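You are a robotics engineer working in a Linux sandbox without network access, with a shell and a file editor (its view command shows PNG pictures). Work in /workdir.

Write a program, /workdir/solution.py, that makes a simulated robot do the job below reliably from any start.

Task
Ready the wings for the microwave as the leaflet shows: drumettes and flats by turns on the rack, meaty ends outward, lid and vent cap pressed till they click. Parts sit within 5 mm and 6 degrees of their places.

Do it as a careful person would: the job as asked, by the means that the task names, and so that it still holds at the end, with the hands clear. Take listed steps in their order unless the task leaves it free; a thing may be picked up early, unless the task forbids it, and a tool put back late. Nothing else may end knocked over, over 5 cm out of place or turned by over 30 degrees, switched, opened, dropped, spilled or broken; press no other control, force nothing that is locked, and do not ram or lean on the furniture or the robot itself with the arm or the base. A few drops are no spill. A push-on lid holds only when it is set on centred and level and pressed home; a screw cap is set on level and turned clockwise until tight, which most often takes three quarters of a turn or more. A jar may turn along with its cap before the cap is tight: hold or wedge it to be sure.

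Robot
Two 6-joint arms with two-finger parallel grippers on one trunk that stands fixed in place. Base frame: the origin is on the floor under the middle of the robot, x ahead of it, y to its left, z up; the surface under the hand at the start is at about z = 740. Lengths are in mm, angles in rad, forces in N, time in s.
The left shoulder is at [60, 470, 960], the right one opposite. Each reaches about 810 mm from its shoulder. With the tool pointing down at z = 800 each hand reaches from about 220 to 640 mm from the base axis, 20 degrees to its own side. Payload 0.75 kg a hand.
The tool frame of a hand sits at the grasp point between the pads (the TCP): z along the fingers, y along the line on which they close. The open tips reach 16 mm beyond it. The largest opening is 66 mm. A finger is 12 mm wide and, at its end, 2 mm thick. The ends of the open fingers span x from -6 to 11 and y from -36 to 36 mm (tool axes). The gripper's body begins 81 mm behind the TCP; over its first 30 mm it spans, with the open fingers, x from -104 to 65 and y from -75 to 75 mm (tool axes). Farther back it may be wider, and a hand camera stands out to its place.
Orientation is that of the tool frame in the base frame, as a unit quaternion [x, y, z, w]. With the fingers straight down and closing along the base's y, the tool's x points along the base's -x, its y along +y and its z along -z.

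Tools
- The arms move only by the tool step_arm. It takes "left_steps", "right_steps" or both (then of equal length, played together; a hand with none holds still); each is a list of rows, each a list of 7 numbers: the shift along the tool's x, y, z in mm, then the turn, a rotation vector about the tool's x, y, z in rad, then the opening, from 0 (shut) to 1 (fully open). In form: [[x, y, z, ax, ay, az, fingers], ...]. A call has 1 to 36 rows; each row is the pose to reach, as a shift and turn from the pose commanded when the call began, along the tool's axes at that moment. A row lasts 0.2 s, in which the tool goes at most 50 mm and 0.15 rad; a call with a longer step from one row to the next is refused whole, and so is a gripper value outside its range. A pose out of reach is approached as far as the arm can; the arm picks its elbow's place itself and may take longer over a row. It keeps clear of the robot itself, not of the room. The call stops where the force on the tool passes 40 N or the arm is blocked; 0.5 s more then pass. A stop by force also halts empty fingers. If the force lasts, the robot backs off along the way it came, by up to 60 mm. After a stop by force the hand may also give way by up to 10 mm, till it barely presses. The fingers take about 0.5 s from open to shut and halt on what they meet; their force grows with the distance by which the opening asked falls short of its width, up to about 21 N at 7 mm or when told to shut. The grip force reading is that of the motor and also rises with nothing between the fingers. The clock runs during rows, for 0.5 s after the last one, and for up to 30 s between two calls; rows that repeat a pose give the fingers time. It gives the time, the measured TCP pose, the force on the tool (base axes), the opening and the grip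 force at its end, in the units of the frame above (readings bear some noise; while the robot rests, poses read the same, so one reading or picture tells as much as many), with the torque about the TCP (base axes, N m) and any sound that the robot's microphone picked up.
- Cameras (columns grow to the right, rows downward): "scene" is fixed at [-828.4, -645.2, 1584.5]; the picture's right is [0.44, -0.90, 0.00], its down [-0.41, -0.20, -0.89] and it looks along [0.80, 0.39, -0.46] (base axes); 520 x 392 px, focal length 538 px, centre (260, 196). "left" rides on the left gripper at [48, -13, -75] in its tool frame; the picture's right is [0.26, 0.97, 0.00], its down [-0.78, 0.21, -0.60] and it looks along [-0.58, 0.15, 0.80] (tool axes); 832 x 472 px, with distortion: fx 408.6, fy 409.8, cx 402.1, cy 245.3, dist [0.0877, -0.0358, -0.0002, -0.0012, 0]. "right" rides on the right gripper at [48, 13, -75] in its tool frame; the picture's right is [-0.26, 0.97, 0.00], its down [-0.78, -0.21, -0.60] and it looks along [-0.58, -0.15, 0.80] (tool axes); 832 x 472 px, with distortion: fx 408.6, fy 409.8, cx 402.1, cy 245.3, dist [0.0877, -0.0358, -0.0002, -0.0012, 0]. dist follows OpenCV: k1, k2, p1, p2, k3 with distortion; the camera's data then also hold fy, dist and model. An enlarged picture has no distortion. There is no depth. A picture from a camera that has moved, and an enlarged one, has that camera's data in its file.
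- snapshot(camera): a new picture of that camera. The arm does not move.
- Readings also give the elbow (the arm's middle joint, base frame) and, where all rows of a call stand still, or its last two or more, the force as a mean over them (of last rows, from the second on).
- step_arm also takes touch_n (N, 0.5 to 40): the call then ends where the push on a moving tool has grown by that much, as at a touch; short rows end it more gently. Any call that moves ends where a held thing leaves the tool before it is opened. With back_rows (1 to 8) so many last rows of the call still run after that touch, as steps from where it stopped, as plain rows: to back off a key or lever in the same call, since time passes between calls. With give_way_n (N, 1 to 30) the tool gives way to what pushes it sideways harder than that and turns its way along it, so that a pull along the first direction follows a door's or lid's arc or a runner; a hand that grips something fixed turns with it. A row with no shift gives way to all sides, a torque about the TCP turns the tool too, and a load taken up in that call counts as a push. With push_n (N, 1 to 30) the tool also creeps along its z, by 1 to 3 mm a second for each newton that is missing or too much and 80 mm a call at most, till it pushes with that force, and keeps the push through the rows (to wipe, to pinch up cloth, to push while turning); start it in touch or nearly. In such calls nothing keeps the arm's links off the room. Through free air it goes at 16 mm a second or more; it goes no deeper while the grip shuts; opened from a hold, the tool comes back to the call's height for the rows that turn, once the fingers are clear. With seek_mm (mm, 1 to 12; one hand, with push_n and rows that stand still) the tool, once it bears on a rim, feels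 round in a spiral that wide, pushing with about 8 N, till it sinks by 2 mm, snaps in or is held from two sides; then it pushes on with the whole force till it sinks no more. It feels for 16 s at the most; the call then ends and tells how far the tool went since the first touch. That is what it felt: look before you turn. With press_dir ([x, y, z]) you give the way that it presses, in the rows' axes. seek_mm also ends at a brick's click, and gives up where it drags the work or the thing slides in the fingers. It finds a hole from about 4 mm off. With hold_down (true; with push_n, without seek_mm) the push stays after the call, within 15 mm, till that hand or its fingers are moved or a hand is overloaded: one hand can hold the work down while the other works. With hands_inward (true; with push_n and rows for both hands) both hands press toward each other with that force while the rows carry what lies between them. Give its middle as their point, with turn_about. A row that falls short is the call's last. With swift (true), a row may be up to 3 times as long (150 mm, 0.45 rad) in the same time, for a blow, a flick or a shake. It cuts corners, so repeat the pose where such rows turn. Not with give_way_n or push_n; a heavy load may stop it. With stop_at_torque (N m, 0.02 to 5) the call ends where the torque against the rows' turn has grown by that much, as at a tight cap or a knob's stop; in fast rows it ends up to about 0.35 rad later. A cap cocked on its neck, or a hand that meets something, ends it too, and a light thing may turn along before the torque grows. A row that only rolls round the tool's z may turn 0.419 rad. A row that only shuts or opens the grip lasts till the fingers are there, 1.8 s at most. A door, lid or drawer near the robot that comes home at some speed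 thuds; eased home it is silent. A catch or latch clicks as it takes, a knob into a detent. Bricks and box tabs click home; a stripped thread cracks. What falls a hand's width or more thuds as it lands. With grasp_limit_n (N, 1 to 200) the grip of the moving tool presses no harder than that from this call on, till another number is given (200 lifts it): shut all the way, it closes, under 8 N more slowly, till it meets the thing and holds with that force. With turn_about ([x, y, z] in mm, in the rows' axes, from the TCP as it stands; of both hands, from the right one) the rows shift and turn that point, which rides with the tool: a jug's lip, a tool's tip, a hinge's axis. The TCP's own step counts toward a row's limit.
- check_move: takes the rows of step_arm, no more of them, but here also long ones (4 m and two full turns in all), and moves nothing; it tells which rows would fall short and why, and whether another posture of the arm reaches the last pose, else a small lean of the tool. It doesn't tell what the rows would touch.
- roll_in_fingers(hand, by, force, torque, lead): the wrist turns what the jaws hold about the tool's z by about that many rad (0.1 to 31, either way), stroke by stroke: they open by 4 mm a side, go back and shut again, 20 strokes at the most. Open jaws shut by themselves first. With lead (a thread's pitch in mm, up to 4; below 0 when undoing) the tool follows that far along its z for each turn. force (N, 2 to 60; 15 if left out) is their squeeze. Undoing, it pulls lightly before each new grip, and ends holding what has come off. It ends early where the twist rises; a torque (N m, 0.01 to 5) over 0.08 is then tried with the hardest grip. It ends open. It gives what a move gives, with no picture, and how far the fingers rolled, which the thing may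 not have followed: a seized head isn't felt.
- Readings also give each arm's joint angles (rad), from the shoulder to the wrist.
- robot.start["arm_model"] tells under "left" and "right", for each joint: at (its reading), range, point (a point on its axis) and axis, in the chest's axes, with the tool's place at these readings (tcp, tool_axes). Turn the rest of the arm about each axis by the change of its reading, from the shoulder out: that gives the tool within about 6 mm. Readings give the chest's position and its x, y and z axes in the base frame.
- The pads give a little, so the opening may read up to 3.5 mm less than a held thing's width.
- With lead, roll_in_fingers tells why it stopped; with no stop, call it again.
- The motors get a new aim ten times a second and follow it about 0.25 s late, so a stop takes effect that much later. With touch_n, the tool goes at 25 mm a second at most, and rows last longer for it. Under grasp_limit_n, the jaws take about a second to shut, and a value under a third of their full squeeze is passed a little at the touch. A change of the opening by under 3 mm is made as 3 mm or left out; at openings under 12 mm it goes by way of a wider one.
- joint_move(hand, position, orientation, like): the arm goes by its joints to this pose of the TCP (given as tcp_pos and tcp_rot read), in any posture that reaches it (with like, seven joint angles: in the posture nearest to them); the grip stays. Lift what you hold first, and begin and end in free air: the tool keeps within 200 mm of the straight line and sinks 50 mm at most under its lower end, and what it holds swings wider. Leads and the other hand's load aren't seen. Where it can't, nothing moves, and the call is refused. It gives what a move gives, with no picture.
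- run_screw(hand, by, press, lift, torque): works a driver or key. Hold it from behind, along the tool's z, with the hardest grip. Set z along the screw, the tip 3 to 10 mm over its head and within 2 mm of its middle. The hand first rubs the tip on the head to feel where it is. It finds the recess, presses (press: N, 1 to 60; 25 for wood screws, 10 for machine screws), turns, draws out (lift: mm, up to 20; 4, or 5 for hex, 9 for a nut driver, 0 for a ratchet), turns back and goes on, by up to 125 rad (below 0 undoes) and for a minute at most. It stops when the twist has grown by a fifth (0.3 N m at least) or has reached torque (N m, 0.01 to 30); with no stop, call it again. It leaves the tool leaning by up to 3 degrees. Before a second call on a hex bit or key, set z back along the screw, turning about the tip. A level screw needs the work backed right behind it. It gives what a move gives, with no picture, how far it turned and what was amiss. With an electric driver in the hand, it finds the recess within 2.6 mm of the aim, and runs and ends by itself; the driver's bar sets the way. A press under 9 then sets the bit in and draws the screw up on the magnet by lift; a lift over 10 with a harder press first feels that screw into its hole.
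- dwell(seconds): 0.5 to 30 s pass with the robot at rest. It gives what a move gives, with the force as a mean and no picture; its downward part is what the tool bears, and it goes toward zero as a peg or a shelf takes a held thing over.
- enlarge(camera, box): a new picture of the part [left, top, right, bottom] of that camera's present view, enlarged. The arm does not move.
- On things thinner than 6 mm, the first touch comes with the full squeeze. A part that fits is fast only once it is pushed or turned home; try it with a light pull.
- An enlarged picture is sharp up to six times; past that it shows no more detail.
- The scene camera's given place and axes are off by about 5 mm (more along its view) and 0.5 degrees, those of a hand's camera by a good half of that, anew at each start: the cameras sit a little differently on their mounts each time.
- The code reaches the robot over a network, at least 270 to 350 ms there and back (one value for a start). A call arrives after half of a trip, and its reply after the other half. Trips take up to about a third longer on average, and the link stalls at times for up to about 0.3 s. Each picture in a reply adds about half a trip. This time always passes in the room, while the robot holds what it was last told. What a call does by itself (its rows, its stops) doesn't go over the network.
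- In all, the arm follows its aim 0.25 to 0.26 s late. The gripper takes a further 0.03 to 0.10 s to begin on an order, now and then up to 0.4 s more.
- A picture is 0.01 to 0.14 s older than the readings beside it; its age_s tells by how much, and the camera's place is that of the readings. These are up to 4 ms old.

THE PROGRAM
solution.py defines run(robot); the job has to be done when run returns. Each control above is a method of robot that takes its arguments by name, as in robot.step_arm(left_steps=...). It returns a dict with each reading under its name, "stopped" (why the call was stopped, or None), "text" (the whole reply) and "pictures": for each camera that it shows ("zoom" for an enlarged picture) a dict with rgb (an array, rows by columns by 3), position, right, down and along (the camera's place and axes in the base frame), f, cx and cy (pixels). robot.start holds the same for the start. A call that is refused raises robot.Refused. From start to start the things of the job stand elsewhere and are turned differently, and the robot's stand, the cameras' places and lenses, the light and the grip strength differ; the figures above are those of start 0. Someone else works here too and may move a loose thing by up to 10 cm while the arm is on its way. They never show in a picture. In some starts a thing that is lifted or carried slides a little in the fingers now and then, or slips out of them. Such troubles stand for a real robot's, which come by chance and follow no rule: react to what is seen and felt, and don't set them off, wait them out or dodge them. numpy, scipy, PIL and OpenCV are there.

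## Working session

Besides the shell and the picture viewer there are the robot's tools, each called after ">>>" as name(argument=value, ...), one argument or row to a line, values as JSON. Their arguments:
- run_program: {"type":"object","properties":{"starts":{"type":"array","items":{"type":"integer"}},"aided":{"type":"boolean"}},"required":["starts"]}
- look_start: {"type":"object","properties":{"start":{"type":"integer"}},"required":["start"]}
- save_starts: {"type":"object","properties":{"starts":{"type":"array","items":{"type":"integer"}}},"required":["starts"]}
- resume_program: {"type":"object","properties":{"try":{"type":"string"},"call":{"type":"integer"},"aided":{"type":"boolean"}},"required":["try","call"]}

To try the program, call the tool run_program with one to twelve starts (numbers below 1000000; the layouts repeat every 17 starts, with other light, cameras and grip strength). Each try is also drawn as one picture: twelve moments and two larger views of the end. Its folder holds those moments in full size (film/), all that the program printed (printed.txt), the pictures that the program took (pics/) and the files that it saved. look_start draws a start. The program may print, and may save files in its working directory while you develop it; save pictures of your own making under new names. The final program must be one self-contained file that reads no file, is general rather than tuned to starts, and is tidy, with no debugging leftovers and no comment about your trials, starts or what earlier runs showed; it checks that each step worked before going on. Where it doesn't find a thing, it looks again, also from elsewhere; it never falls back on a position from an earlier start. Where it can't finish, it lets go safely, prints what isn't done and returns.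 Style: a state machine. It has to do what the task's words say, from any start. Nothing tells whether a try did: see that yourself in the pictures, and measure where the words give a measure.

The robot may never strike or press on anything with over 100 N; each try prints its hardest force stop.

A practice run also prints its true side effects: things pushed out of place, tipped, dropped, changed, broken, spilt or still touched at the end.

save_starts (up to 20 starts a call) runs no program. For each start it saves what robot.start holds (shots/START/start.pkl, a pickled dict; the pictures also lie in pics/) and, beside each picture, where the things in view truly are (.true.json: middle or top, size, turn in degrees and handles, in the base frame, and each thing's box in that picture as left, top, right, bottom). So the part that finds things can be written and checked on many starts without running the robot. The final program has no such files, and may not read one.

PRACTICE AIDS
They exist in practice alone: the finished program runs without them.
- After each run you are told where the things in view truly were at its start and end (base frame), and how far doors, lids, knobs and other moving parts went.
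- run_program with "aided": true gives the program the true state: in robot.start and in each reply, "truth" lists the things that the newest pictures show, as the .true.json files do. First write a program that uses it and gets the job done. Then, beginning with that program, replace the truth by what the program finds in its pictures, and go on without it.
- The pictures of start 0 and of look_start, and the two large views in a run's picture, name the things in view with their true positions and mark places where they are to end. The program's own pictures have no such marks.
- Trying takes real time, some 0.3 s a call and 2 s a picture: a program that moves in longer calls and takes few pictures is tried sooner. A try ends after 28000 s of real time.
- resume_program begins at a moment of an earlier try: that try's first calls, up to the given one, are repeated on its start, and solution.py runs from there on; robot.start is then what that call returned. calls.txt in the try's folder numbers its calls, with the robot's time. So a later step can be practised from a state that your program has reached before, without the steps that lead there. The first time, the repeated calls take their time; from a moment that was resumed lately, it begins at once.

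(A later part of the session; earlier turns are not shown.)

```bash
cd /workdir && cat > /tmp/a.py <<'E'
import pickle, json, numpy as np
s=pickle.load(open('shots/0/start.pkl','rb'))
for k,v in s.items():
    if k=='pictures':
        for c,p in v.items(): print(c,{a:(b if a!='rgb' else b.shape) for a,b in p.items()})
    else: print(k,repr(v))
for i in range(17):
    print('---',i)
    th={}
    for c in ['scene','left','right']:
        t=json.load(open(f'shots/{i}/pics/000_{c}.true.json'))['things']
        th[c]=t
    s=pickle.load(open(f'shots/{i}/start.pkl','rb'))
    print(s['left_tcp_pos'],s['right_tcp_pos'],s['pictures']['scene']['position'], s['chest position'])
    for t in th['scene']:
        print('  ',t['name'],t['centre'],t['size'],t['yaw'],t['foot_top_z'], [k for k in t if k not in ('name','centre','size','yaw','foot_top_z','tilt','box')])
E
python3 /tmp/a.py
```

```text
stopped None
text 'clock: 0.0\nleft_tcp_pos: [408.0, 303.8, 1034.6]\nleft_tcp_rot: [0.002, 1.0, 0.004, -0.009]\nleft_contact_force: [-0.1, 0.1, -0.2]\nleft_ft_torque: [0.02, -0.03, 0.0]\nleft_gripper_width: 66.0\nleft_gripper_force: 0.0\nleft_joint angles: [0.445, 0.105, 0.0, 1.525, 0.002, 1.534, 0.44]\nleft_elbow: [142.1, 431.1, 1252.0]\nright_tcp_pos: [277.6, -79.7, 1061.4]\nright_tcp_rot: [-0.003, 1.0, -0.01, -0.005]\nright_contact_force: [-0.4, 0.0, 0.6]\nright_ft_torque: [0.0, 0.0, -0.03]\nright_gripper_width: 66.0\nright_gripper_force: 0.0\nright_joint angles: [1.061, 0.33, 0.0, 1.119, 0.002, 1.716, 1.056]\nright_elbow: [134.9, -336.0, 1225.0]\nchest position: [0.1, -0.1, 960.1]\nchest axes: [[1.0, -0.0002, 0.0], [0.0002, 1.0, 0.0], [0.0, 0.0, 1.0]]'
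clock 0.0
left_tcp_pos [408.0, 303.8, 1034.6]
left_tcp_rot [0.002, 1.0, 0.004, -0.009]
left_contact_force [-0.1, 0.1, -0.2]
left_ft_torque [0.02, -0.03, 0.0]
left_gripper_width 66.0
left_gripper_force 0.0
left_joint angles [0.445, 0.105, 0.0, 1.525, 0.002, 1.534, 0.44]
left_elbow [142.1, 431.1, 1252.0]
right_tcp_pos [277.6, -79.7, 1061.4]
right_tcp_rot [-0.003, 1.0, -0.01, -0.005]
right_contact_force [-0.4, 0.0, 0.6]
right_ft_torque [0.0, 0.0, -0.03]
right_gripper_width 66.0
right_gripper_force 0.0
right_joint angles [1.061, 0.33, 0.0, 1.119, 0.002, 1.716, 1.056]
right_elbow [134.9, -336.0, 1225.0]
chest position [0.1, -0.1, 960.1]
chest axes [[1.0, -0.0002, 0.0], [0.0002, 1.0, 0.0], [0.0, 0.0, 1.0]]
scene {'position': array([-828.4, -645.2, 1584.5]), 'right': array([ 0.4384, -0.8988,  0.    ]), 'down': array([-0.4097, -0.1999, -0.89  ]), 'along': array([ 0.7999,  0.3902, -0.4559]), 'f': 538.5, 'cx': 260.0, 'cy': 196.0, 'age_s': 0.097, 'rgb': (392, 520, 3)}
right {'position': array([ 229.4,  -65.4, 1135.7]), 'right': array([ 0.2513,  0.9677, -0.0221]), 'down': array([ 0.7833, -0.1899,  0.5921]), 'along': array([ 0.5687, -0.1661, -0.8056]), 'f': 408.6, 'cx': 402.1, 'cy': 245.3, 'fy': 409.8, 'dist': array([ 0.0877, -0.0358, -0.0002, -0.0012,  0.    ]), 'model': 'radial', 'age_s': 0.024, 'rgb': (472, 832, 3)}
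left {'position': array([ 361.8,  290.1, 1109.6]), 'right': array([-0.2525,  0.9676,  0.0118]), 'down': array([0.788 , 0.1985, 0.5828]), 'along': array([ 0.5615,  0.1565, -0.8125]), 'f': 408.6, 'cx': 402.1, 'cy': 245.3, 'fy': 409.8, 'dist': array([ 0.0877, -0.0358, -0.0002, -0.0012,  0.    ]), 'model': 'radial', 'age_s': 0.024, 'rgb': (472, 832, 3)}
arm_model {'left': {'at': [0.44454, 0.10402, 0.0, 1.52612, 0.00105, 1.53327, 0.44052], 'range': [[-3.05433, 3.05433], [-1.81514, 1.22173], [0.0, 0.0], [0.03491, 3.10669], [-3.05433, 3.05433], [-1.8326, 2.19911], [-3.05433, 3.05433]], 'point': [[60.0, 470.0, -48.0], [60.0, 470.0, 0.0], [60.0, 470.0, 0.0], [141.6, 431.1, 292.2], [321.8, 345.3, 280.3], [412.0, 302.3, 274.4], [409.8, 303.2, 169.7]], 'axis': [[0.0, 0.0, -1.0], [0.4301, 0.9028, 0.0], [0.0, 0.0, 0.0], [0.4301, 0.9028, 0.0], [-0.9012, 0.4293, 0.0594], [0.43, 0.9028, -0.0011], [0.0203, -0.0085, 0.9998]], 'slides': [False, False, False, False, False, False, False], 'tcp': [408.0, 304.0, 74.7], 'tool_axes': [[-0.9998, 0.0031, 0.0195], [0.0032, 1.0, 0.0084], [-0.0195, 0.0085, -0.9998]]}, 'right': {'at': [1.06168, 0.33004, 0.0, 1.11858, 0.0014, 1.71514, 1.0561], 'range': [[-3.05433, 3.05433], [-1.81514, 1.22173], [0.0, 0.0], [0.03491, 3.10669], [-3.05433, 3.05433], [-1.8326, 2.19911], [-3.05433, 3.05433]], 'point': [[60.0, -470.0, -48.1], [60.0, -470.0, 0.0], [60.0, -470.0, 0.0], [134.8, -335.9, 264.5], [231.6, -162.6, 288.9], [280.0, -75.9, 301.1], [278.7, -77.9, 196.4]], 'axis': [[0.0, 0.0, 1.0], [-0.8732, 0.4874, 0.0], [0.0, 0.0, 0.0], [-0.8732, 0.4874, 0.0], [0.4838, 0.8666, 0.122], [-0.8733, 0.4873, 0.0014], [-0.012, -0.0186, -0.9998]], 'slides': [False, False, False, False, False, False, False], 'tcp': [277.7, -79.7, 101.4], 'tool_axes': [[-0.9999, -0.0048, 0.0113],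 [-0.0051, 0.9998, -0.0185], [-0.0112, -0.0186, -0.9998]]}}
--- 0
[408.0, 303.8, 1034.6] [277.6, -79.7, 1061.4] [-828.4 -645.2 1584.5] [0.1, -0.1, 960.1]
   round baking dish [565.0, 3.0, 755.0] [246.0, 246.0, 30.0] -2.0 [740.0, 770.0] []
   crisping rack [681.0, 302.0, 752.0] [224.0, 224.0, 24.0] -73.0 [740.0, 764.0] []
   barbecue drumette [367.0, 396.0, 762.0] [75.0, 36.0, 35.0] 4.0 [744.0, 779.0] []
   honey wing flat [460.0, 332.0, 760.0] [75.0, 34.0, 32.0] -3.0 [744.0, 776.0] []
   barbecue drumette [365.0, 204.0, 762.0] [75.0, 36.0, 35.0] 178.0 [744.0, 779.0] []
   honey wing flat [460.0, 268.0, 760.0] [75.0, 34.0, 32.0] 2.0 [744.0, 776.0] []
   barbecue drumette [365.0, 332.0, 762.0] [75.0, 36.0, 35.0] -177.0 [744.0, 779.0] []
   honey wing flat [460.0, 396.0, 760.0] [75.0, 34.0, 32.0] -5.0 [744.0, 776.0] []
   barbecue drumette [367.0, 268.0, 762.0] [75.0, 36.0, 35.0] 5.0 [744.0, 779.0] []
   honey wing flat [461.0, 204.0, 760.0] [75.0, 34.0, 32.0] 176.0 [744.0, 776.0] []
   sauce pot [330.0, 114.0, 764.0] [46.0, 46.0, 48.0] -52.0 [740.0, 788.0] []
   splash cover [507.0, -311.0, 787.0] [257.0, 257.0, 94.0] -84.0 [740.0, 834.0] []
   sauce pot lid [307.0, -293.0, 751.0] [53.0, 53.0, 23.0] 78.0 [740.0, 763.0] []
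   vent cap [322.0, -386.0, 748.0] [46.0, 46.0, 17.0] -169.0 [740.0, 757.0] []
   wing pan [413.0, 300.0, 747.0] [270.0, 200.0, 14.0] -90.0 [740.0, 754.0] []
--- 1
[318.8, 153.0, 1014.1] [384.2, -160.2, 982.5] [-122.7   -6.4 1507.8] [-0.2, 0.1, 959.9]
   round baking dish [499.0, -101.0, 755.0] [246.0, 246.0, 30.0] 89.0 [740.0, 770.0] []
   crisping rack [647.0, 197.0, 752.0] [224.0, 224.0, 24.0] -84.0 [740.0, 764.0] []
   barbecue drumette [329.0, 309.0, 762.0] [75.0, 36.0, 35.0] 0.0 [744.0, 779.0] []
   honey wing flat [417.0, 240.0, 760.0] [75.0, 34.0, 32.0] -7.0 [744.0, 776.0] []
   barbecue drumette [315.0, 118.0, 762.0] [75.0, 36.0, 35.0] 174.0 [744.0, 779.0] []
   honey wing flat [413.0, 176.0, 760.0] [75.0, 34.0, 32.0] -2.0 [744.0, 776.0] []
   barbecue drumette [323.0, 246.0, 762.0] [75.0, 36.0, 35.0] 179.0 [744.0, 779.0] []
   honey wing flat [421.0, 304.0, 760.0] [75.0, 34.0, 32.0] -9.0 [744.0, 776.0] []
   barbecue drumette [320.0, 182.0, 762.0] [75.0, 36.0, 35.0] 1.0 [744.0, 779.0] []
   honey wing flat [410.0, 112.0, 760.0] [75.0, 34.0, 32.0] 172.0 [744.0, 776.0] []
   sauce pot [397.0, -297.0, 764.0] [46.0, 46.0, 48.0] -137.0 [740.0, 788.0] []
   splash cover [551.0, -533.0, 787.0] [257.0, 257.0, 94.0] -106.0 [740.0, 834.0] []
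   sauce pot lid [317.0, -384.0, 751.0] [53.0, 53.0, 23.0] 16.0 [740.0, 763.0] []
   vent cap [309.0, -544.0, 748.0] [46.0, 46.0, 17.0] 123.0 [740.0, 757.0] []
   wing pan [369.0, 211.0, 747.0] [270.0, 200.0, 14.0] -94.0 [740.0, 754.0] []
--- 2
[374.8, 184.5, 1002.4] [361.6, -207.9, 988.0] [-292.7 -829.3 2059. ] [-0.1, -0.1, 960.2]
   round baking dish [399.0, -95.0, 755.0] [246.0, 246.0, 30.0] -180.0 [740.0, 770.0] []
   crisping rack [627.0, 172.0, 752.0] [224.0, 224.0, 24.0] -83.0 [740.0, 764.0] []
   barbecue drumette [313.0, 295.0, 762.0] [75.0, 36.0, 35.0] -2.0 [744.0, 779.0] []
   honey wing flat [399.0, 222.0, 760.0] [75.0, 34.0, 32.0] -9.0 [744.0, 776.0] []
   barbecue drumette [292.0, 105.0, 762.0] [75.0, 36.0, 35.0] 172.0 [744.0, 779.0] []
   honey wing flat [393.0, 158.0, 760.0] [75.0, 34.0, 32.0] -4.0 [744.0, 776.0] []
   barbecue drumette [306.0, 232.0, 762.0] [75.0, 36.0, 35.0] 177.0 [744.0, 779.0] []
   honey wing flat [406.0, 286.0, 760.0] [75.0, 34.0, 32.0] -11.0 [744.0, 776.0] []
   barbecue drumette [300.0, 168.0, 762.0] [75.0, 36.0, 35.0] -1.0 [744.0, 779.0] []
   honey wing flat [387.0, 94.0, 760.0] [75.0, 34.0, 32.0] 170.0 [744.0, 776.0] []
   sauce pot [394.0, -284.0, 764.0] [46.0, 46.0, 48.0] -22.0 [740.0, 788.0] []
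   splash cover [615.0, -439.0, 787.0] [257.0, 257.0, 94.0] 3.0 [740.0, 834.0] []
   sauce pot lid [418.0, -414.0, 751.0] [53.0, 53.0, 23.0] 90.0 [740.0, 763.0] []
   vent cap [363.0, -536.0, 748.0] [46.0, 46.0, 17.0] -4.0 [740.0, 757.0] []
   wing pan [350.0, 195.0, 747.0] [270.0, 200.0, 14.0] -96.0 [740.0, 754.0] []
--- 3
[362.7, 208.0, 1038.0] [340.9, -88.4, 1002.3] [-1892.6  -232.7  1935.7] [-0.1, -0.1, 960.0]
   round baking dish [411.0, -75.0, 755.0] [246.0, 246.0, 30.0] -83.0 [740.0, 770.0] []
   crisping rack [614.0, 288.0, 752.0] [224.0, 224.0, 24.0] -106.0 [740.0, 764.0] []
   barbecue drumette [302.0, 386.0, 762.0] [75.0, 36.0, 35.0] 4.0 [744.0, 779.0] []
   honey wing flat [395.0, 322.0, 760.0] [75.0, 34.0, 32.0] -3.0 [744.0, 776.0] []
   honey wing flat [395.0, 257.0, 760.0] [75.0, 34.0, 32.0] 2.0 [744.0, 776.0] []
   barbecue drumette [301.0, 322.0, 762.0] [75.0, 36.0, 35.0] -177.0 [744.0, 779.0] []
   honey wing flat [395.0, 386.0, 760.0] [75.0, 34.0, 32.0] -5.0 [744.0, 776.0] []
   honey wing flat [395.0, 193.0, 760.0] [75.0, 34.0, 32.0] 176.0 [744.0, 776.0] []
   sauce pot [316.0, -270.0, 764.0] [46.0, 46.0, 48.0] 87.0 [740.0, 788.0] []
   splash cover [512.0, -486.0, 787.0] [257.0, 257.0, 94.0] 11.0 [740.0, 834.0] []
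   sauce pot lid [418.0, -282.0, 751.0] [53.0, 53.0, 23.0] 101.0 [740.0, 763.0] []
   wing pan [348.0, 290.0, 747.0] [270.0, 200.0, 14.0] -90.0 [740.0, 754.0] []
--- 4
[359.1, 213.6, 992.9] [329.6, -126.5, 1000.3] [-130.3   -7.7 1496.4] [-0.1, 0.1, 960.0]
   round baking dish [468.0, -33.0, 755.0] [246.0, 246.0, 30.0] -86.0 [740.0, 770.0] []
   crisping rack [660.0, 337.0, 752.0] [224.0, 224.0, 24.0] 174.0 [740.0, 764.0] []
   barbecue drumette [354.0, 357.0, 762.0] [75.0, 36.0, 35.0] 1.0 [744.0, 779.0] []
   honey wing flat [444.0, 289.0, 760.0] [75.0, 34.0, 32.0] -6.0 [744.0, 776.0] []
   barbecue drumette [344.0, 166.0, 762.0] [75.0, 36.0, 35.0] 175.0 [744.0, 779.0] []
   honey wing flat [441.0, 225.0, 760.0] [75.0, 34.0, 32.0] -1.0 [744.0, 776.0] []
   barbecue drumette [350.0, 293.0, 762.0] [75.0, 36.0, 35.0] -180.0 [744.0, 779.0] []
   honey wing flat [447.0, 353.0, 760.0] [75.0, 34.0, 32.0] -8.0 [744.0, 776.0] []
   barbecue drumette [348.0, 229.0, 762.0] [75.0, 36.0, 35.0] 2.0 [744.0, 779.0] []
   honey wing flat [439.0, 161.0, 760.0] [75.0, 34.0, 32.0] 173.0 [744.0, 776.0] []
   sauce pot [314.0, -216.0, 764.0] [46.0, 46.0, 48.0] 14.0 [740.0, 788.0] []
   splash cover [531.0, -391.0, 787.0] [257.0, 257.0, 94.0] -3.0 [740.0, 834.0] []
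   sauce pot lid [321.0, -349.0, 751.0] [53.0, 53.0, 23.0] 33.0 [740.0, 763.0] []
   vent cap [340.0, -454.0, 748.0] [46.0, 46.0, 17.0] -87.0 [740.0, 757.0] []
   wing pan [396.0, 259.0, 747.0] [270.0, 200.0, 14.0] -93.0 [740.0, 754.0] []
--- 5
[323.0, 266.3, 1076.7] [283.7, -52.3, 1055.3] [-120.3   -8.3 1512.6] [0.1, 0.0, 959.9]
   round baking dish [547.0, 30.0, 755.0] [246.0, 246.0, 30.0] 74.0 [740.0, 770.0] []
   crisping rack [708.0, 340.0, 752.0] [224.0, 224.0, 24.0] -90.0 [740.0, 764.0] []
   barbecue drumette [425.0, 435.0, 762.0] [75.0, 36.0, 35.0] 4.0 [744.0, 779.0] []
   honey wing flat [518.0, 371.0, 760.0] [75.0, 34.0, 32.0] -3.0 [744.0, 776.0] []
   barbecue drumette [424.0, 243.0, 762.0] [75.0, 36.0, 35.0] 178.0 [744.0, 779.0] []
   honey wing flat [518.0, 307.0, 760.0] [75.0, 34.0, 32.0] 2.0 [744.0, 776.0] []
   barbecue drumette [423.0, 371.0, 762.0] [75.0, 36.0, 35.0] -177.0 [744.0, 779.0] []
   honey wing flat [517.0, 435.0, 760.0] [75.0, 34.0, 32.0] -5.0 [744.0, 776.0] []
   barbecue drumette [425.0, 307.0, 762.0] [75.0, 36.0, 35.0] 5.0 [744.0, 779.0] []
   honey wing flat [519.0, 243.0, 760.0] [75.0, 34.0, 32.0] 176.0 [744.0, 776.0] []
   sauce pot [383.0, -174.0, 764.0] [46.0, 46.0, 48.0] -66.0 [740.0, 788.0] []
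   splash cover [615.0, -302.0, 787.0] [257.0, 257.0, 94.0] 108.0 [740.0, 834.0] []
   sauce pot lid [380.0, -359.0, 751.0] [53.0, 53.0, 23.0] -117.0 [740.0, 763.0] []
   vent cap [364.0, -446.0, 748.0] [46.0, 46.0, 17.0] 69.0 [740.0, 757.0] []
   wing pan [471.0, 339.0, 747.0] [270.0, 200.0, 14.0] -90.0 [740.0, 754.0] []
--- 6
[370.8, 191.8, 984.1] [280.7, -65.5, 1059.1] [ -255.7 -1278.6  1609.4] [-0.1, -0.1, 960.0]
   round baking dish [583.0, -77.0, 755.0] [246.0, 246.0, 30.0] -75.0 [740.0, 770.0] []
   crisping rack [688.0, 242.0, 752.0] [224.0, 224.0, 24.0] -73.0 [740.0, 764.0] []
   barbecue drumette [375.0, 356.0, 762.0] [75.0, 36.0, 35.0] 1.0 [744.0, 779.0] []
   honey wing flat [465.0, 288.0, 760.0] [75.0, 34.0, 32.0] -6.0 [744.0, 776.0] []
   barbecue drumette [365.0, 165.0, 762.0] [75.0, 36.0, 35.0] 175.0 [744.0, 779.0] []
   honey wing flat [462.0, 224.0, 760.0] [75.0, 34.0, 32.0] -1.0 [744.0, 776.0] []
   barbecue drumette [370.0, 292.0, 762.0] [75.0, 36.0, 35.0] -180.0 [744.0, 779.0] []
   honey wing flat [467.0, 352.0, 760.0] [75.0, 34.0, 32.0] -8.0 [744.0, 776.0] []
   barbecue drumette [369.0, 228.0, 762.0] [75.0, 36.0, 35.0] 2.0 [744.0, 779.0] []
   honey wing flat [460.0, 160.0, 760.0] [75.0, 34.0, 32.0] 173.0 [744.0, 776.0] []
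   sauce pot [332.0, -544.0, 764.0] [46.0, 46.0, 48.0] -23.0 [740.0, 788.0] []
   splash cover [582.0, -423.0, 787.0] [257.0, 257.0, 94.0] 177.0 [740.0, 834.0] []
   sauce pot lid [372.0, -129.0, 751.0] [53.0, 53.0, 23.0] 31.0 [740.0, 763.0] []
   vent cap [361.0, -443.0, 748.0] [46.0, 46.0, 17.0] -80.0 [740.0, 757.0] []
   wing pan [417.0, 258.0, 747.0] [270.0, 200.0, 14.0] -93.0 [740.0, 754.0] []
--- 7
[322.4, 145.6, 1007.7] [322.1, -144.7, 1033.8] [ -61.6 -811.5 1942.7] [0.1, -0.1, 959.9]
   round baking dish [406.0, -82.0, 755.0] [246.0, 246.0, 30.0] 89.0 [740.0, 770.0] []
   crisping rack [676.0, 185.0, 752.0] [224.0, 224.0, 24.0] -81.0 [740.0, 764.0] []
   barbecue drumette [298.0, 330.0, 762.0] [75.0, 36.0, 35.0] 7.0 [744.0, 779.0] []
   honey wing flat [394.0, 272.0, 760.0] [75.0, 34.0, 32.0] 0.0 [744.0, 776.0] []
   barbecue drumette [307.0, 139.0, 762.0] [75.0, 36.0, 35.0] -179.0 [744.0, 779.0] []
   honey wing flat [397.0, 208.0, 760.0] [75.0, 34.0, 32.0] 5.0 [744.0, 776.0] []
   barbecue drumette [300.0, 267.0, 762.0] [75.0, 36.0, 35.0] -174.0 [744.0, 779.0] []
   honey wing flat [391.0, 336.0, 760.0] [75.0, 34.0, 32.0] -2.0 [744.0, 776.0] []
   barbecue drumette [305.0, 202.0, 762.0] [75.0, 36.0, 35.0] 8.0 [744.0, 779.0] []
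   honey wing flat [402.0, 144.0, 760.0] [75.0, 34.0, 32.0] 179.0 [744.0, 776.0] []
   sauce pot [283.0, -341.0, 764.0] [46.0, 46.0, 48.0] -84.0 [740.0, 788.0] []
   splash cover [568.0, -363.0, 787.0] [257.0, 257.0, 94.0] -91.0 [740.0, 834.0] []
   sauce pot lid [369.0, -341.0, 751.0] [53.0, 53.0, 23.0] 59.0 [740.0, 763.0] []
   vent cap [380.0, -440.0, 748.0] [46.0, 46.0, 17.0] 57.0 [740.0, 757.0] []
   wing pan [349.0, 237.0, 747.0] [270.0, 200.0, 14.0] -87.0 [740.0, 754.0] []
--- 8
[368.5, 198.4, 1025.0] [323.7, -141.0, 1015.3] [-1.3660e+02 -1.2000e+00  1.4885e+03] [0.0, 0.1, 959.8]
   round baking dish [592.0, -115.0, 755.0] [246.0, 246.0, 30.0] -164.0 [740.0, 770.0] []
   crisping rack [734.0, 224.0, 752.0] [224.0, 224.0, 24.0] 176.0 [740.0, 764.0] []
   barbecue drumette [436.0, 349.0, 762.0] [75.0, 36.0, 35.0] 5.0 [744.0, 779.0] []
   honey wing flat [530.0, 287.0, 760.0] [75.0, 34.0, 32.0] -2.0 [744.0, 776.0] []
   barbecue drumette [438.0, 158.0, 762.0] [75.0, 36.0, 35.0] 179.0 [744.0, 779.0] []
   honey wing flat [531.0, 223.0, 760.0] [75.0, 34.0, 32.0] 3.0 [744.0, 776.0] []
   barbecue drumette [436.0, 286.0, 762.0] [75.0, 36.0, 35.0] -176.0 [744.0, 779.0] []
   honey wing flat [529.0, 351.0, 760.0] [75.0, 34.0, 32.0] -4.0 [744.0, 776.0] []
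   barbecue drumette [438.0, 221.0, 762.0] [75.0, 36.0, 35.0] 6.0 [744.0, 779.0] []
   honey wing flat [533.0, 159.0, 760.0] [75.0, 34.0, 32.0] 177.0 [744.0, 776.0] []
   sauce pot [384.0, -173.0, 764.0] [46.0, 46.0, 48.0] 144.0 [740.0, 788.0] []
   splash cover [655.0, -467.0, 787.0] [257.0, 257.0, 94.0] 11.0 [740.0, 834.0] []
   sauce pot lid [433.0, -375.0, 751.0] [53.0, 53.0, 23.0] 41.0 [740.0, 763.0] []
   vent cap [410.0, -553.0, 748.0] [46.0, 46.0, 17.0] -108.0 [740.0, 757.0] []
   wing pan [484.0, 254.0, 747.0] [270.0, 200.0, 14.0] -89.0 [740.0, 754.0] []
--- 9
[417.4, 319.0, 1045.0] [286.4, -27.2, 1034.5] [-140.7   -7.5 1484.8] [-0.0, -0.2, 959.9]
   round baking dish [440.0, 10.0, 755.0] [246.0, 246.0, 30.0] -86.0 [740.0, 770.0] []
   crisping rack [667.0, 307.0, 752.0] [224.0, 224.0, 24.0] -76.0 [740.0, 764.0] []
   barbecue drumette [309.0, 432.0, 762.0] [75.0, 36.0, 35.0] 9.0 [744.0, 779.0] []
   honey wing flat [407.0, 376.0, 760.0] [75.0, 34.0, 32.0] 2.0 [744.0, 776.0] []
   barbecue drumette [324.0, 241.0, 762.0] [75.0, 36.0, 35.0] -177.0 [744.0, 779.0] []
   honey wing flat [412.0, 312.0, 760.0] [75.0, 34.0, 32.0] 7.0 [744.0, 776.0] []
   barbecue drumette [313.0, 368.0, 762.0] [75.0, 36.0, 35.0] -172.0 [744.0, 779.0] []
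   honey wing flat [402.0, 440.0, 760.0] [75.0, 34.0, 32.0] 0.0 [744.0, 776.0] []
   barbecue drumette [320.0, 304.0, 762.0] [75.0, 36.0, 35.0] 10.0 [744.0, 779.0] []
   honey wing flat [418.0, 248.0, 760.0] [75.0, 34.0, 32.0] -179.0 [744.0, 776.0] []
   sauce pot [303.0, -173.0, 764.0] [46.0, 46.0, 48.0] 60.0 [740.0, 788.0] []
   splash cover [555.0, -360.0, 787.0] [257.0, 257.0, 94.0] 91.0 [740.0, 834.0] []
   sauce pot lid [374.0, -291.0, 751.0] [53.0, 53.0, 23.0] 169.0 [740.0, 763.0] []
   vent cap [350.0, -439.0, 748.0] [46.0, 46.0, 17.0] -100.0 [740.0, 757.0] []
   wing pan [363.0, 340.0, 747.0] [270.0, 200.0, 14.0] -85.0 [740.0, 754.0] []
--- 10
[338.3, 246.4, 1066.9] [341.2, -86.1, 969.6] [-126.3 -830.9 1843.1] [0.1, 0.1, 960.1]
   round baking dish [587.0, -41.0, 755.0] [246.0, 246.0, 30.0] -178.0 [740.0, 770.0] []
   crisping rack [700.0, 278.0, 752.0] [224.0, 224.0, 24.0] -90.0 [740.0, 764.0] []
   barbecue drumette [295.0, 419.0, 762.0] [75.0, 36.0, 35.0] 5.0 [744.0, 779.0] []
   honey wing flat [389.0, 357.0, 760.0] [75.0, 34.0, 32.0] -2.0 [744.0, 776.0] []
   barbecue drumette [296.0, 227.0, 762.0] [75.0, 36.0, 35.0] 179.0 [744.0, 779.0] []
   honey wing flat [390.0, 292.0, 760.0] [75.0, 34.0, 32.0] 3.0 [744.0, 776.0] []
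   barbecue drumette [295.0, 355.0, 762.0] [75.0, 36.0, 35.0] -176.0 [744.0, 779.0] []
   honey wing flat [388.0, 421.0, 760.0] [75.0, 34.0, 32.0] -4.0 [744.0, 776.0] []
   barbecue drumette [297.0, 291.0, 762.0] [75.0, 36.0, 35.0] 6.0 [744.0, 779.0] []
   honey wing flat [392.0, 228.0, 760.0] [75.0, 34.0, 32.0] 177.0 [744.0, 776.0] []
   sauce pot [314.0, -103.0, 764.0] [46.0, 46.0, 48.0] -15.0 [740.0, 788.0] []
   splash cover [531.0, -348.0, 787.0] [257.0, 257.0, 94.0] -102.0 [740.0, 834.0] []
   sauce pot lid [320.0, -242.0, 751.0] [53.0, 53.0, 23.0] -154.0 [740.0, 763.0] []
   vent cap [300.0, -374.0, 748.0] [46.0, 46.0, 17.0] -42.0 [740.0, 757.0] []
   wing pan [343.0, 324.0, 747.0] [270.0, 200.0, 14.0] -89.0 [740.0, 754.0] []
--- 11
[377.5, 268.4, 993.6] [337.9, -99.5, 988.8] [-1724.8 -1551.9  2196. ] [0.2, 0.0, 959.9]
   round baking dish [552.0, -84.0, 755.0] [246.0, 246.0, 30.0] -175.0 [740.0, 770.0] []
   crisping rack [658.0, 195.0, 752.0] [224.0, 224.0, 24.0] -90.0 [740.0, 764.0] []
   barbecue drumette [378.0, 341.0, 762.0] [75.0, 36.0, 35.0] -2.0 [744.0, 779.0] []
   honey wing flat [465.0, 268.0, 760.0] [75.0, 34.0, 32.0] -9.0 [744.0, 776.0] []
   barbecue drumette [359.0, 150.0, 762.0] [75.0, 36.0, 35.0] 172.0 [744.0, 779.0] []
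   honey wing flat [458.0, 205.0, 760.0] [75.0, 34.0, 32.0] -4.0 [744.0, 776.0] []
   barbecue drumette [371.0, 278.0, 762.0] [75.0, 36.0, 35.0] 177.0 [744.0, 779.0] []
   honey wing flat [471.0, 332.0, 760.0] [75.0, 34.0, 32.0] -11.0 [744.0, 776.0] []
   barbecue drumette [366.0, 213.0, 762.0] [75.0, 36.0, 35.0] -1.0 [744.0, 779.0] []
   honey wing flat [453.0, 140.0, 760.0] [75.0, 34.0, 32.0] 170.0 [744.0, 776.0] []
   sauce pot [314.0, -34.0, 764.0] [46.0, 46.0, 48.0] -33.0 [740.0, 788.0] []
   splash cover [603.0, -364.0, 787.0] [257.0, 257.0, 94.0] -90.0 [740.0, 834.0] []
   sauce pot lid [336.0, -203.0, 751.0] [53.0, 53.0, 23.0] -63.0 [740.0, 763.0] []
   vent cap [372.0, -424.0, 748.0] [46.0, 46.0, 17.0] 43.0 [740.0, 757.0] []
   wing pan [415.0, 241.0, 747.0] [270.0, 200.0, 14.0] -96.0 [740.0, 754.0] []
--- 12
[335.8, 111.2, 1012.5] [343.1, -238.5, 1032.3] [-971.6 -834.6 1745.4] [0.1, -0.0, 960.0]
   round baking dish [554.0, -233.0, 755.0] [246.0, 246.0, 30.0] 99.0 [740.0, 770.0] []
   crisping rack [675.0, 158.0, 752.0] [224.0, 224.0, 24.0] -94.0 [740.0, 764.0] []
   barbecue drumette [344.0, 255.0, 762.0] [75.0, 36.0, 35.0] 7.0 [744.0, 779.0] []
   honey wing flat [440.0, 196.0, 760.0] [75.0, 34.0, 32.0] 0.0 [744.0, 776.0] []
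   barbecue drumette [352.0, 64.0, 762.0] [75.0, 36.0, 35.0] -179.0 [744.0, 779.0] []
   honey wing flat [443.0, 132.0, 760.0] [75.0, 34.0, 32.0] 5.0 [744.0, 776.0] []
   barbecue drumette [346.0, 192.0, 762.0] [75.0, 36.0, 35.0] -174.0 [744.0, 779.0] []
   honey wing flat [437.0, 260.0, 760.0] [75.0, 34.0, 32.0] -2.0 [744.0, 776.0] []
   barbecue drumette [350.0, 127.0, 762.0] [75.0, 36.0, 35.0] 8.0 [744.0, 779.0] []
   honey wing flat [447.0, 68.0, 760.0] [75.0, 34.0, 32.0] 179.0 [744.0, 776.0] []
   sauce pot [360.0, -260.0, 764.0] [46.0, 46.0, 48.0] -39.0 [740.0, 788.0] []
   splash cover [551.0, -572.0, 787.0] [257.0, 257.0, 94.0] -97.0 [740.0, 834.0] []
   sauce pot lid [354.0, -448.0, 751.0] [53.0, 53.0, 23.0] 69.0 [740.0, 763.0] []
   vent cap [339.0, -542.0, 748.0] [46.0, 46.0, 17.0] 136.0 [740.0, 757.0] []
   wing pan [395.0, 162.0, 747.0] [270.0, 200.0, 14.0] -87.0 [740.0, 754.0] []
--- 13
[313.1, 164.9, 1067.2] [339.2, -95.2, 994.4] [-127.5  -10.6 1500.8] [-0.0, -0.2, 959.9]
   round baking dish [513.0, -52.0, 755.0] [246.0, 246.0, 30.0] -83.0 [740.0, 770.0] []
   crisping rack [658.0, 240.0, 752.0] [224.0, 224.0, 24.0] -90.0 [740.0, 764.0] []
   barbecue drumette [380.0, 368.0, 762.0] [75.0, 36.0, 35.0] 2.0 [744.0, 779.0] []
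   honey wing flat [471.0, 302.0, 760.0] [75.0, 34.0, 32.0] -5.0 [744.0, 776.0] []
   barbecue drumette [373.0, 177.0, 762.0] [75.0, 36.0, 35.0] 176.0 [744.0, 779.0] []
   honey wing flat [469.0, 238.0, 760.0] [75.0, 34.0, 32.0] 0.0 [744.0, 776.0] []
   barbecue drumette [377.0, 305.0, 762.0] [75.0, 36.0, 35.0] -179.0 [744.0, 779.0] []
   honey wing flat [473.0, 366.0, 760.0] [75.0, 34.0, 32.0] -7.0 [744.0, 776.0] []
   barbecue drumette [376.0, 240.0, 762.0] [75.0, 36.0, 35.0] 3.0 [744.0, 779.0] []
   honey wing flat [468.0, 174.0, 760.0] [75.0, 34.0, 32.0] 174.0 [744.0, 776.0] []
   sauce pot [422.0, -246.0, 764.0] [46.0, 46.0, 48.0] 121.0 [740.0, 788.0] []
   splash cover [624.0, -339.0, 787.0] [257.0, 257.0, 94.0] 0.0 [740.0, 834.0] []
   sauce pot lid [340.0, -240.0, 751.0] [53.0, 53.0, 23.0] -175.0 [740.0, 763.0] []
   vent cap [379.0, -476.0, 748.0] [46.0, 46.0, 17.0] -10.0 [740.0, 757.0] []
   wing pan [423.0, 271.0, 747.0] [270.0, 200.0, 14.0] -92.0 [740.0, 754.0] []
--- 14
[335.8, 110.5, 1030.4] [371.1, -189.9, 1012.8] [-176.3 -842.8 2187.7] [-0.0, -0.1, 959.9]
   round baking dish [525.0, -129.0, 755.0] [246.0, 246.0, 30.0] -73.0 [740.0, 770.0] []
   crisping rack [694.0, 221.0, 752.0] [224.0, 224.0, 24.0] -71.0 [740.0, 764.0] []
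   barbecue drumette [365.0, 302.0, 762.0] [75.0, 36.0, 35.0] 8.0 [744.0, 779.0] []
   honey wing flat [462.0, 245.0, 760.0] [75.0, 34.0, 32.0] 1.0 [744.0, 776.0] []
   barbecue drumette [377.0, 111.0, 762.0] [75.0, 36.0, 35.0] -178.0 [744.0, 779.0] []
   honey wing flat [466.0, 181.0, 760.0] [75.0, 34.0, 32.0] 6.0 [744.0, 776.0] []
   barbecue drumette [368.0, 239.0, 762.0] [75.0, 36.0, 35.0] -173.0 [744.0, 779.0] []
   honey wing flat [458.0, 309.0, 760.0] [75.0, 34.0, 32.0] -1.0 [744.0, 776.0] []
   barbecue drumette [374.0, 175.0, 762.0] [75.0, 36.0, 35.0] 9.0 [744.0, 779.0] []
   honey wing flat [472.0, 117.0, 760.0] [75.0, 34.0, 32.0] 180.0 [744.0, 776.0] []
   sauce pot [319.0, -87.0, 764.0] [46.0, 46.0, 48.0] 138.0 [740.0, 788.0] []
   splash cover [593.0, -450.0, 787.0] [257.0, 257.0, 94.0] 175.0 [740.0, 834.0] []
   sauce pot lid [347.0, -419.0, 751.0] [53.0, 53.0, 23.0] -34.0 [740.0, 763.0] []
   vent cap [405.0, -591.0, 748.0] [46.0, 46.0, 17.0] 165.0 [740.0, 757.0] []
   wing pan [418.0, 210.0, 747.0] [270.0, 200.0, 14.0] -86.0 [740.0, 754.0] []
--- 15
[360.0, 212.6, 1038.4] [284.5, -44.0, 1062.2] [-622.3 -699.3 1853.7] [0.1, -0.2, 959.9]
   round baking dish [466.0, -8.0, 755.0] [246.0, 246.0, 30.0] -176.0 [740.0, 770.0] []
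   crisping rack [670.0, 280.0, 752.0] [224.0, 224.0, 24.0] -92.0 [740.0, 764.0] []
   barbecue drumette [348.0, 417.0, 762.0] [75.0, 36.0, 35.0] 9.0 [744.0, 779.0] []
   honey wing flat [446.0, 361.0, 760.0] [75.0, 34.0, 32.0] 2.0 [744.0, 776.0] []
   barbecue drumette [363.0, 226.0, 762.0] [75.0, 36.0, 35.0] -177.0 [744.0, 779.0] []
   honey wing flat [451.0, 298.0, 760.0] [75.0, 34.0, 32.0] 7.0 [744.0, 776.0] []
   barbecue drumette [352.0, 354.0, 762.0] [75.0, 36.0, 35.0] -172.0 [744.0, 779.0] []
   honey wing flat [441.0, 425.0, 760.0] [75.0, 34.0, 32.0] 0.0 [744.0, 776.0] []
   barbecue drumette [359.0, 289.0, 762.0] [75.0, 36.0, 35.0] 10.0 [744.0, 779.0] []
   honey wing flat [458.0, 234.0, 760.0] [75.0, 34.0, 32.0] -179.0 [744.0, 776.0] []
   sauce pot [399.0, -234.0, 764.0] [46.0, 46.0, 48.0] -155.0 [740.0, 788.0] []
   splash cover [595.0, -344.0, 787.0] [257.0, 257.0, 94.0] -89.0 [740.0, 834.0] []
   sauce pot lid [420.0, -342.0, 751.0] [53.0, 53.0, 23.0] 178.0 [740.0, 763.0] []
   vent cap [355.0, -459.0, 748.0] [46.0, 46.0, 17.0] 43.0 [740.0, 757.0] []
   wing pan [402.0, 325.0, 747.0] [270.0, 200.0, 14.0] -85.0 [740.0, 754.0] []
--- 16
[374.0, 320.0, 1036.9] [350.9, 0.6, 972.9] [-131.1  -13.2 1496.3] [-0.2, 0.1, 960.1]
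   round baking dish [540.0, -3.0, 755.0] [246.0, 246.0, 30.0] -85.0 [740.0, 770.0] []
   crisping rack [558.0, 290.0, 752.0] [224.0, 224.0, 24.0] -90.0 [740.0, 764.0] []
   barbecue drumette [281.0, 424.0, 762.0] [75.0, 36.0, 35.0] 0.0 [744.0, 779.0] []
   honey wing flat [369.0, 353.0, 760.0] [75.0, 34.0, 32.0] -7.0 [744.0, 776.0] []
   barbecue drumette [266.0, 233.0, 762.0] [75.0, 36.0, 35.0] 174.0 [744.0, 779.0] []
   honey wing flat [364.0, 290.0, 760.0] [75.0, 34.0, 32.0] -2.0 [744.0, 776.0] []
   barbecue drumette [275.0, 361.0, 762.0] [75.0, 36.0, 35.0] 179.0 [744.0, 779.0] []
   honey wing flat [374.0, 417.0, 760.0] [75.0, 34.0, 32.0] -9.0 [744.0, 776.0] []
   barbecue drumette [272.0, 296.0, 762.0] [75.0, 36.0, 35.0] 1.0 [744.0, 779.0] []
   honey wing flat [360.0, 225.0, 760.0] [75.0, 34.0, 32.0] 172.0 [744.0, 776.0] []
   sauce pot [465.0, -217.0, 764.0] [46.0, 46.0, 48.0] 105.0 [740.0, 788.0] []
   splash cover [550.0, -419.0, 787.0] [257.0, 257.0, 94.0] -100.0 [740.0, 834.0] []
   sauce pot lid [344.0, -90.0, 751.0] [53.0, 53.0, 23.0] 134.0 [740.0, 763.0] []
   vent cap [304.0, -299.0, 748.0] [46.0, 46.0, 17.0] 19.0 [740.0, 757.0] []
   wing pan [320.0, 325.0, 747.0] [270.0, 200.0, 14.0] -94.0 [740.0, 754.0] []
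```

```bash
cd /workdir && cat > solution.py <<'E'
import numpy as np
from PIL import Image
def run(robot):
    print([a for a in dir(robot) if not a.startswith('_')])
    r=robot.enlarge(camera='scene', box=[280,110,430,220])
    print(r.keys(), r['text'])
    print({k:v for k,v in r['pictures']['zoom'].items() if k!='rgb'}, r['pictures']['zoom']['rgb'].shape)
    r=robot.enlarge(camera='right', box=[310,340,630,472])
    print({k:v for k,v in r['pictures']['zoom'].items() if k!='rgb'}, r['pictures']['zoom']['rgb'].shape)
    r=robot.enlarge(camera='left', box=[240,185,460,355])
    r=robot.enlarge(camera='right', box=[70,40,250,170])
    r=robot.enlarge(camera='right', box=[150,150,390,360])
    r=robot.enlarge(camera='scene', box=[110,150,420,300])
    r=robot.snapshot(camera='left')
    print(r.keys(), r['text'])
    r=robot.step_arm(right_steps=[[0,0,0,0,0,0,1]])
    print(r.keys(), r['text'], r['pictures'].keys())
    r=robot.check_move(right_steps=[[0,0,100,0,0,0,1]])
    print(r)
E
python3 - <<'E'
from PIL import Image
W=Image.new('RGB',(520*4,392*4))
for i in range(16):
    W.paste(Image.open(f'/workdir/shots/{i+1}/pics/000_scene.png'),((i%4)*520,(i//4)*392))
W.save('/tmp/scenes.png')
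E
```

```text
(no output)
```

>>> run_program(
  starts=[0],
)

```text
start 0: the program ran to its end; ended at 5 s after 9 calls; force stops 0; side effects: none; picture: runs/002_start0/film.png
truly, at the start (base frame, mm): round baking dish middle [565.0, 3.0, 755.0], turned -2.0 degrees; crisping rack middle [681.0, 302.0, 752.0], turned -73.0 degrees; barbecue drumette middle [367.0, 396.0, 762.0], turned 4.0 degrees; honey wing flat middle [460.0, 332.0, 760.0], turned -3.0 degrees; barbecue drumette middle [365.0, 204.0, 762.0], turned 178.0 degrees; honey wing flat middle [460.0, 268.0, 760.0], turned 2.0 degrees; barbecue drumette middle [365.0, 332.0, 762.0], turned -177.0 degrees; honey wing flat middle [460.0, 396.0, 760.0], turned -5.0 degrees; barbecue drumette middle [367.0, 268.0, 762.0], turned 5.0 degrees; honey wing flat middle [461.0, 204.0, 760.0], turned 176.0 degrees; sauce pot middle [330.0, 114.0, 764.0], turned -52.0 degrees; splash cover middle [507.0, -311.0, 787.0], turned -84.0 degrees; sauce pot lid middle [307.0, -293.0, 751.0], turned 78.0 degrees; vent cap middle [322.0, -386.0, 748.0], turned -169.0 degrees; wing pan middle [413.0, 300.0, 747.0], turned -90.0 degrees
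truly, at the end (base frame, mm): round baking dish middle [565.0, 3.0, 755.0], turned -2.0 degrees; crisping rack middle [681.0, 302.0, 752.0], turned -73.0 degrees; barbecue drumette middle [367.0, 396.0, 762.0], turned 4.0 degrees; honey wing flat middle [460.0, 332.0, 760.0], turned -3.0 degrees; barbecue drumette middle [365.0, 204.0, 762.0], turned 178.0 degrees; honey wing flat middle [460.0, 268.0, 760.0], turned 2.0 degrees; barbecue drumette middle [365.0, 332.0, 762.0], turned -177.0 degrees; honey wing flat middle [460.0, 396.0, 760.0], turned -5.0 degrees; barbecue drumette middle [367.0, 268.0, 762.0], turned 5.0 degrees; honey wing flat middle [461.0, 204.0, 760.0], turned 176.0 degrees; sauce pot middle [330.0, 114.0, 764.0], turned -52.0 degrees; splash cover middle [507.0, -311.0, 787.0], turned -84.0 degrees; sauce pot lid middle [307.0, -293.0, 751.0], turned 78.0 degrees; vent cap middle [322.0, -386.0, 748.0], turned -169.0 degrees; wing pan middle [413.0, 300.0, 747.0], turned -90.0 degrees
['Refused', 'start']
dict_keys(['stopped', 'text', '3.47 times; it has an f, cx and cy of its own', 'pictures']) 3.47 times; it has an f, cx and cy of its own
{'position': array([-828.4, -645.2, 1584.5]), 'right': array([ 0.4384, -0.8988,  0.    ]), 'down': array([-0.4097, -0.1999, -0.89  ]), 'along': array([ 0.7999,  0.3902, -0.4559]), 'f': 1866.8, 'cx': -69.3, 'cy': 303.5, 'age_s': 0.117} (392, 520, 3)
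{'position': array([ 229.2,  -65. , 1135.8]), 'right': array([ 0.2509,  0.9678, -0.0205]), 'down': array([ 0.7848, -0.1909,  0.5896]), 'along': array([ 0.5667, -0.1641, -0.8074]), 'f': 1083.6, 'cx': 241.7, 'cy': -161.7, 'age_s': 0.038} (474, 832, 3)
dict_keys(['stopped', 'text', 'taken', 'pictures']) taken
dict_keys(['stopped', 'text', 'clock', 'left_tcp_pos', 'left_tcp_rot', 'left_contact_force', 'left_mean force', 'left_ft_torque', 'left_gripper_width', 'left_gripper_force', 'left_joint angles', 'left_elbow', 'right_tcp_pos', 'right_tcp_rot', 'right_contact_force', 'right_mean force', 'right_ft_torque', 'right_gripper_width', 'right_gripper_force', 'right_joint angles', 'right_elbow', "right joints allow a turn about the tool's z of", 'chest position', 'chest axes', 'pictures']) clock: 4.8
left_tcp_pos: [408.3, 303.9, 1034.3]
left_tcp_rot: [0.002, 1.0, 0.004, -0.009]
left_contact_force: [1.8, -0.7, 1.3]
left_mean force: [2.25, -1.02, 1.38]
left_ft_torque: [0.01, 0.07, 0.0]
left_gripper_width: 66.0
left_gripper_force: 0.1
left_joint angles: [0.445, 0.105, 0.0, 1.527, 0.0, 1.531, 0.44]
left_elbow: [142.1, 431.1, 1252.0]
right_tcp_pos: [277.3, -79.4, 1061.2]
right_tcp_rot: [-0.003, 1.0, -0.009, -0.007]
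right_contact_force: [1.5, 2.1, 2.0]
right_mean force: [0.91, 1.52, 1.34]
right_ft_torque: [-0.08, -0.04, -0.02]
right_gripper_width: 66.0
right_gripper_force: 0.0
right_joint angles: [1.061, 0.33, 0.0, 1.119, 0.005, 1.714, 1.056]
right_elbow: [134.9, -336.0, 1225.0]
right joints allow a turn about the tool's z of: [1.92, -4.014]
chest position: [0.1, -0.1, 960.1]
chest axes: [[1.0, 0.0, 0.0], [0.0, 1.0, 0.0], [0.0, 0.0, 1.0]] dict_keys([])
{'stopped': None, 'text': 'every row is in reach', 'every row is in reach': '', 'pictures': {}}
```

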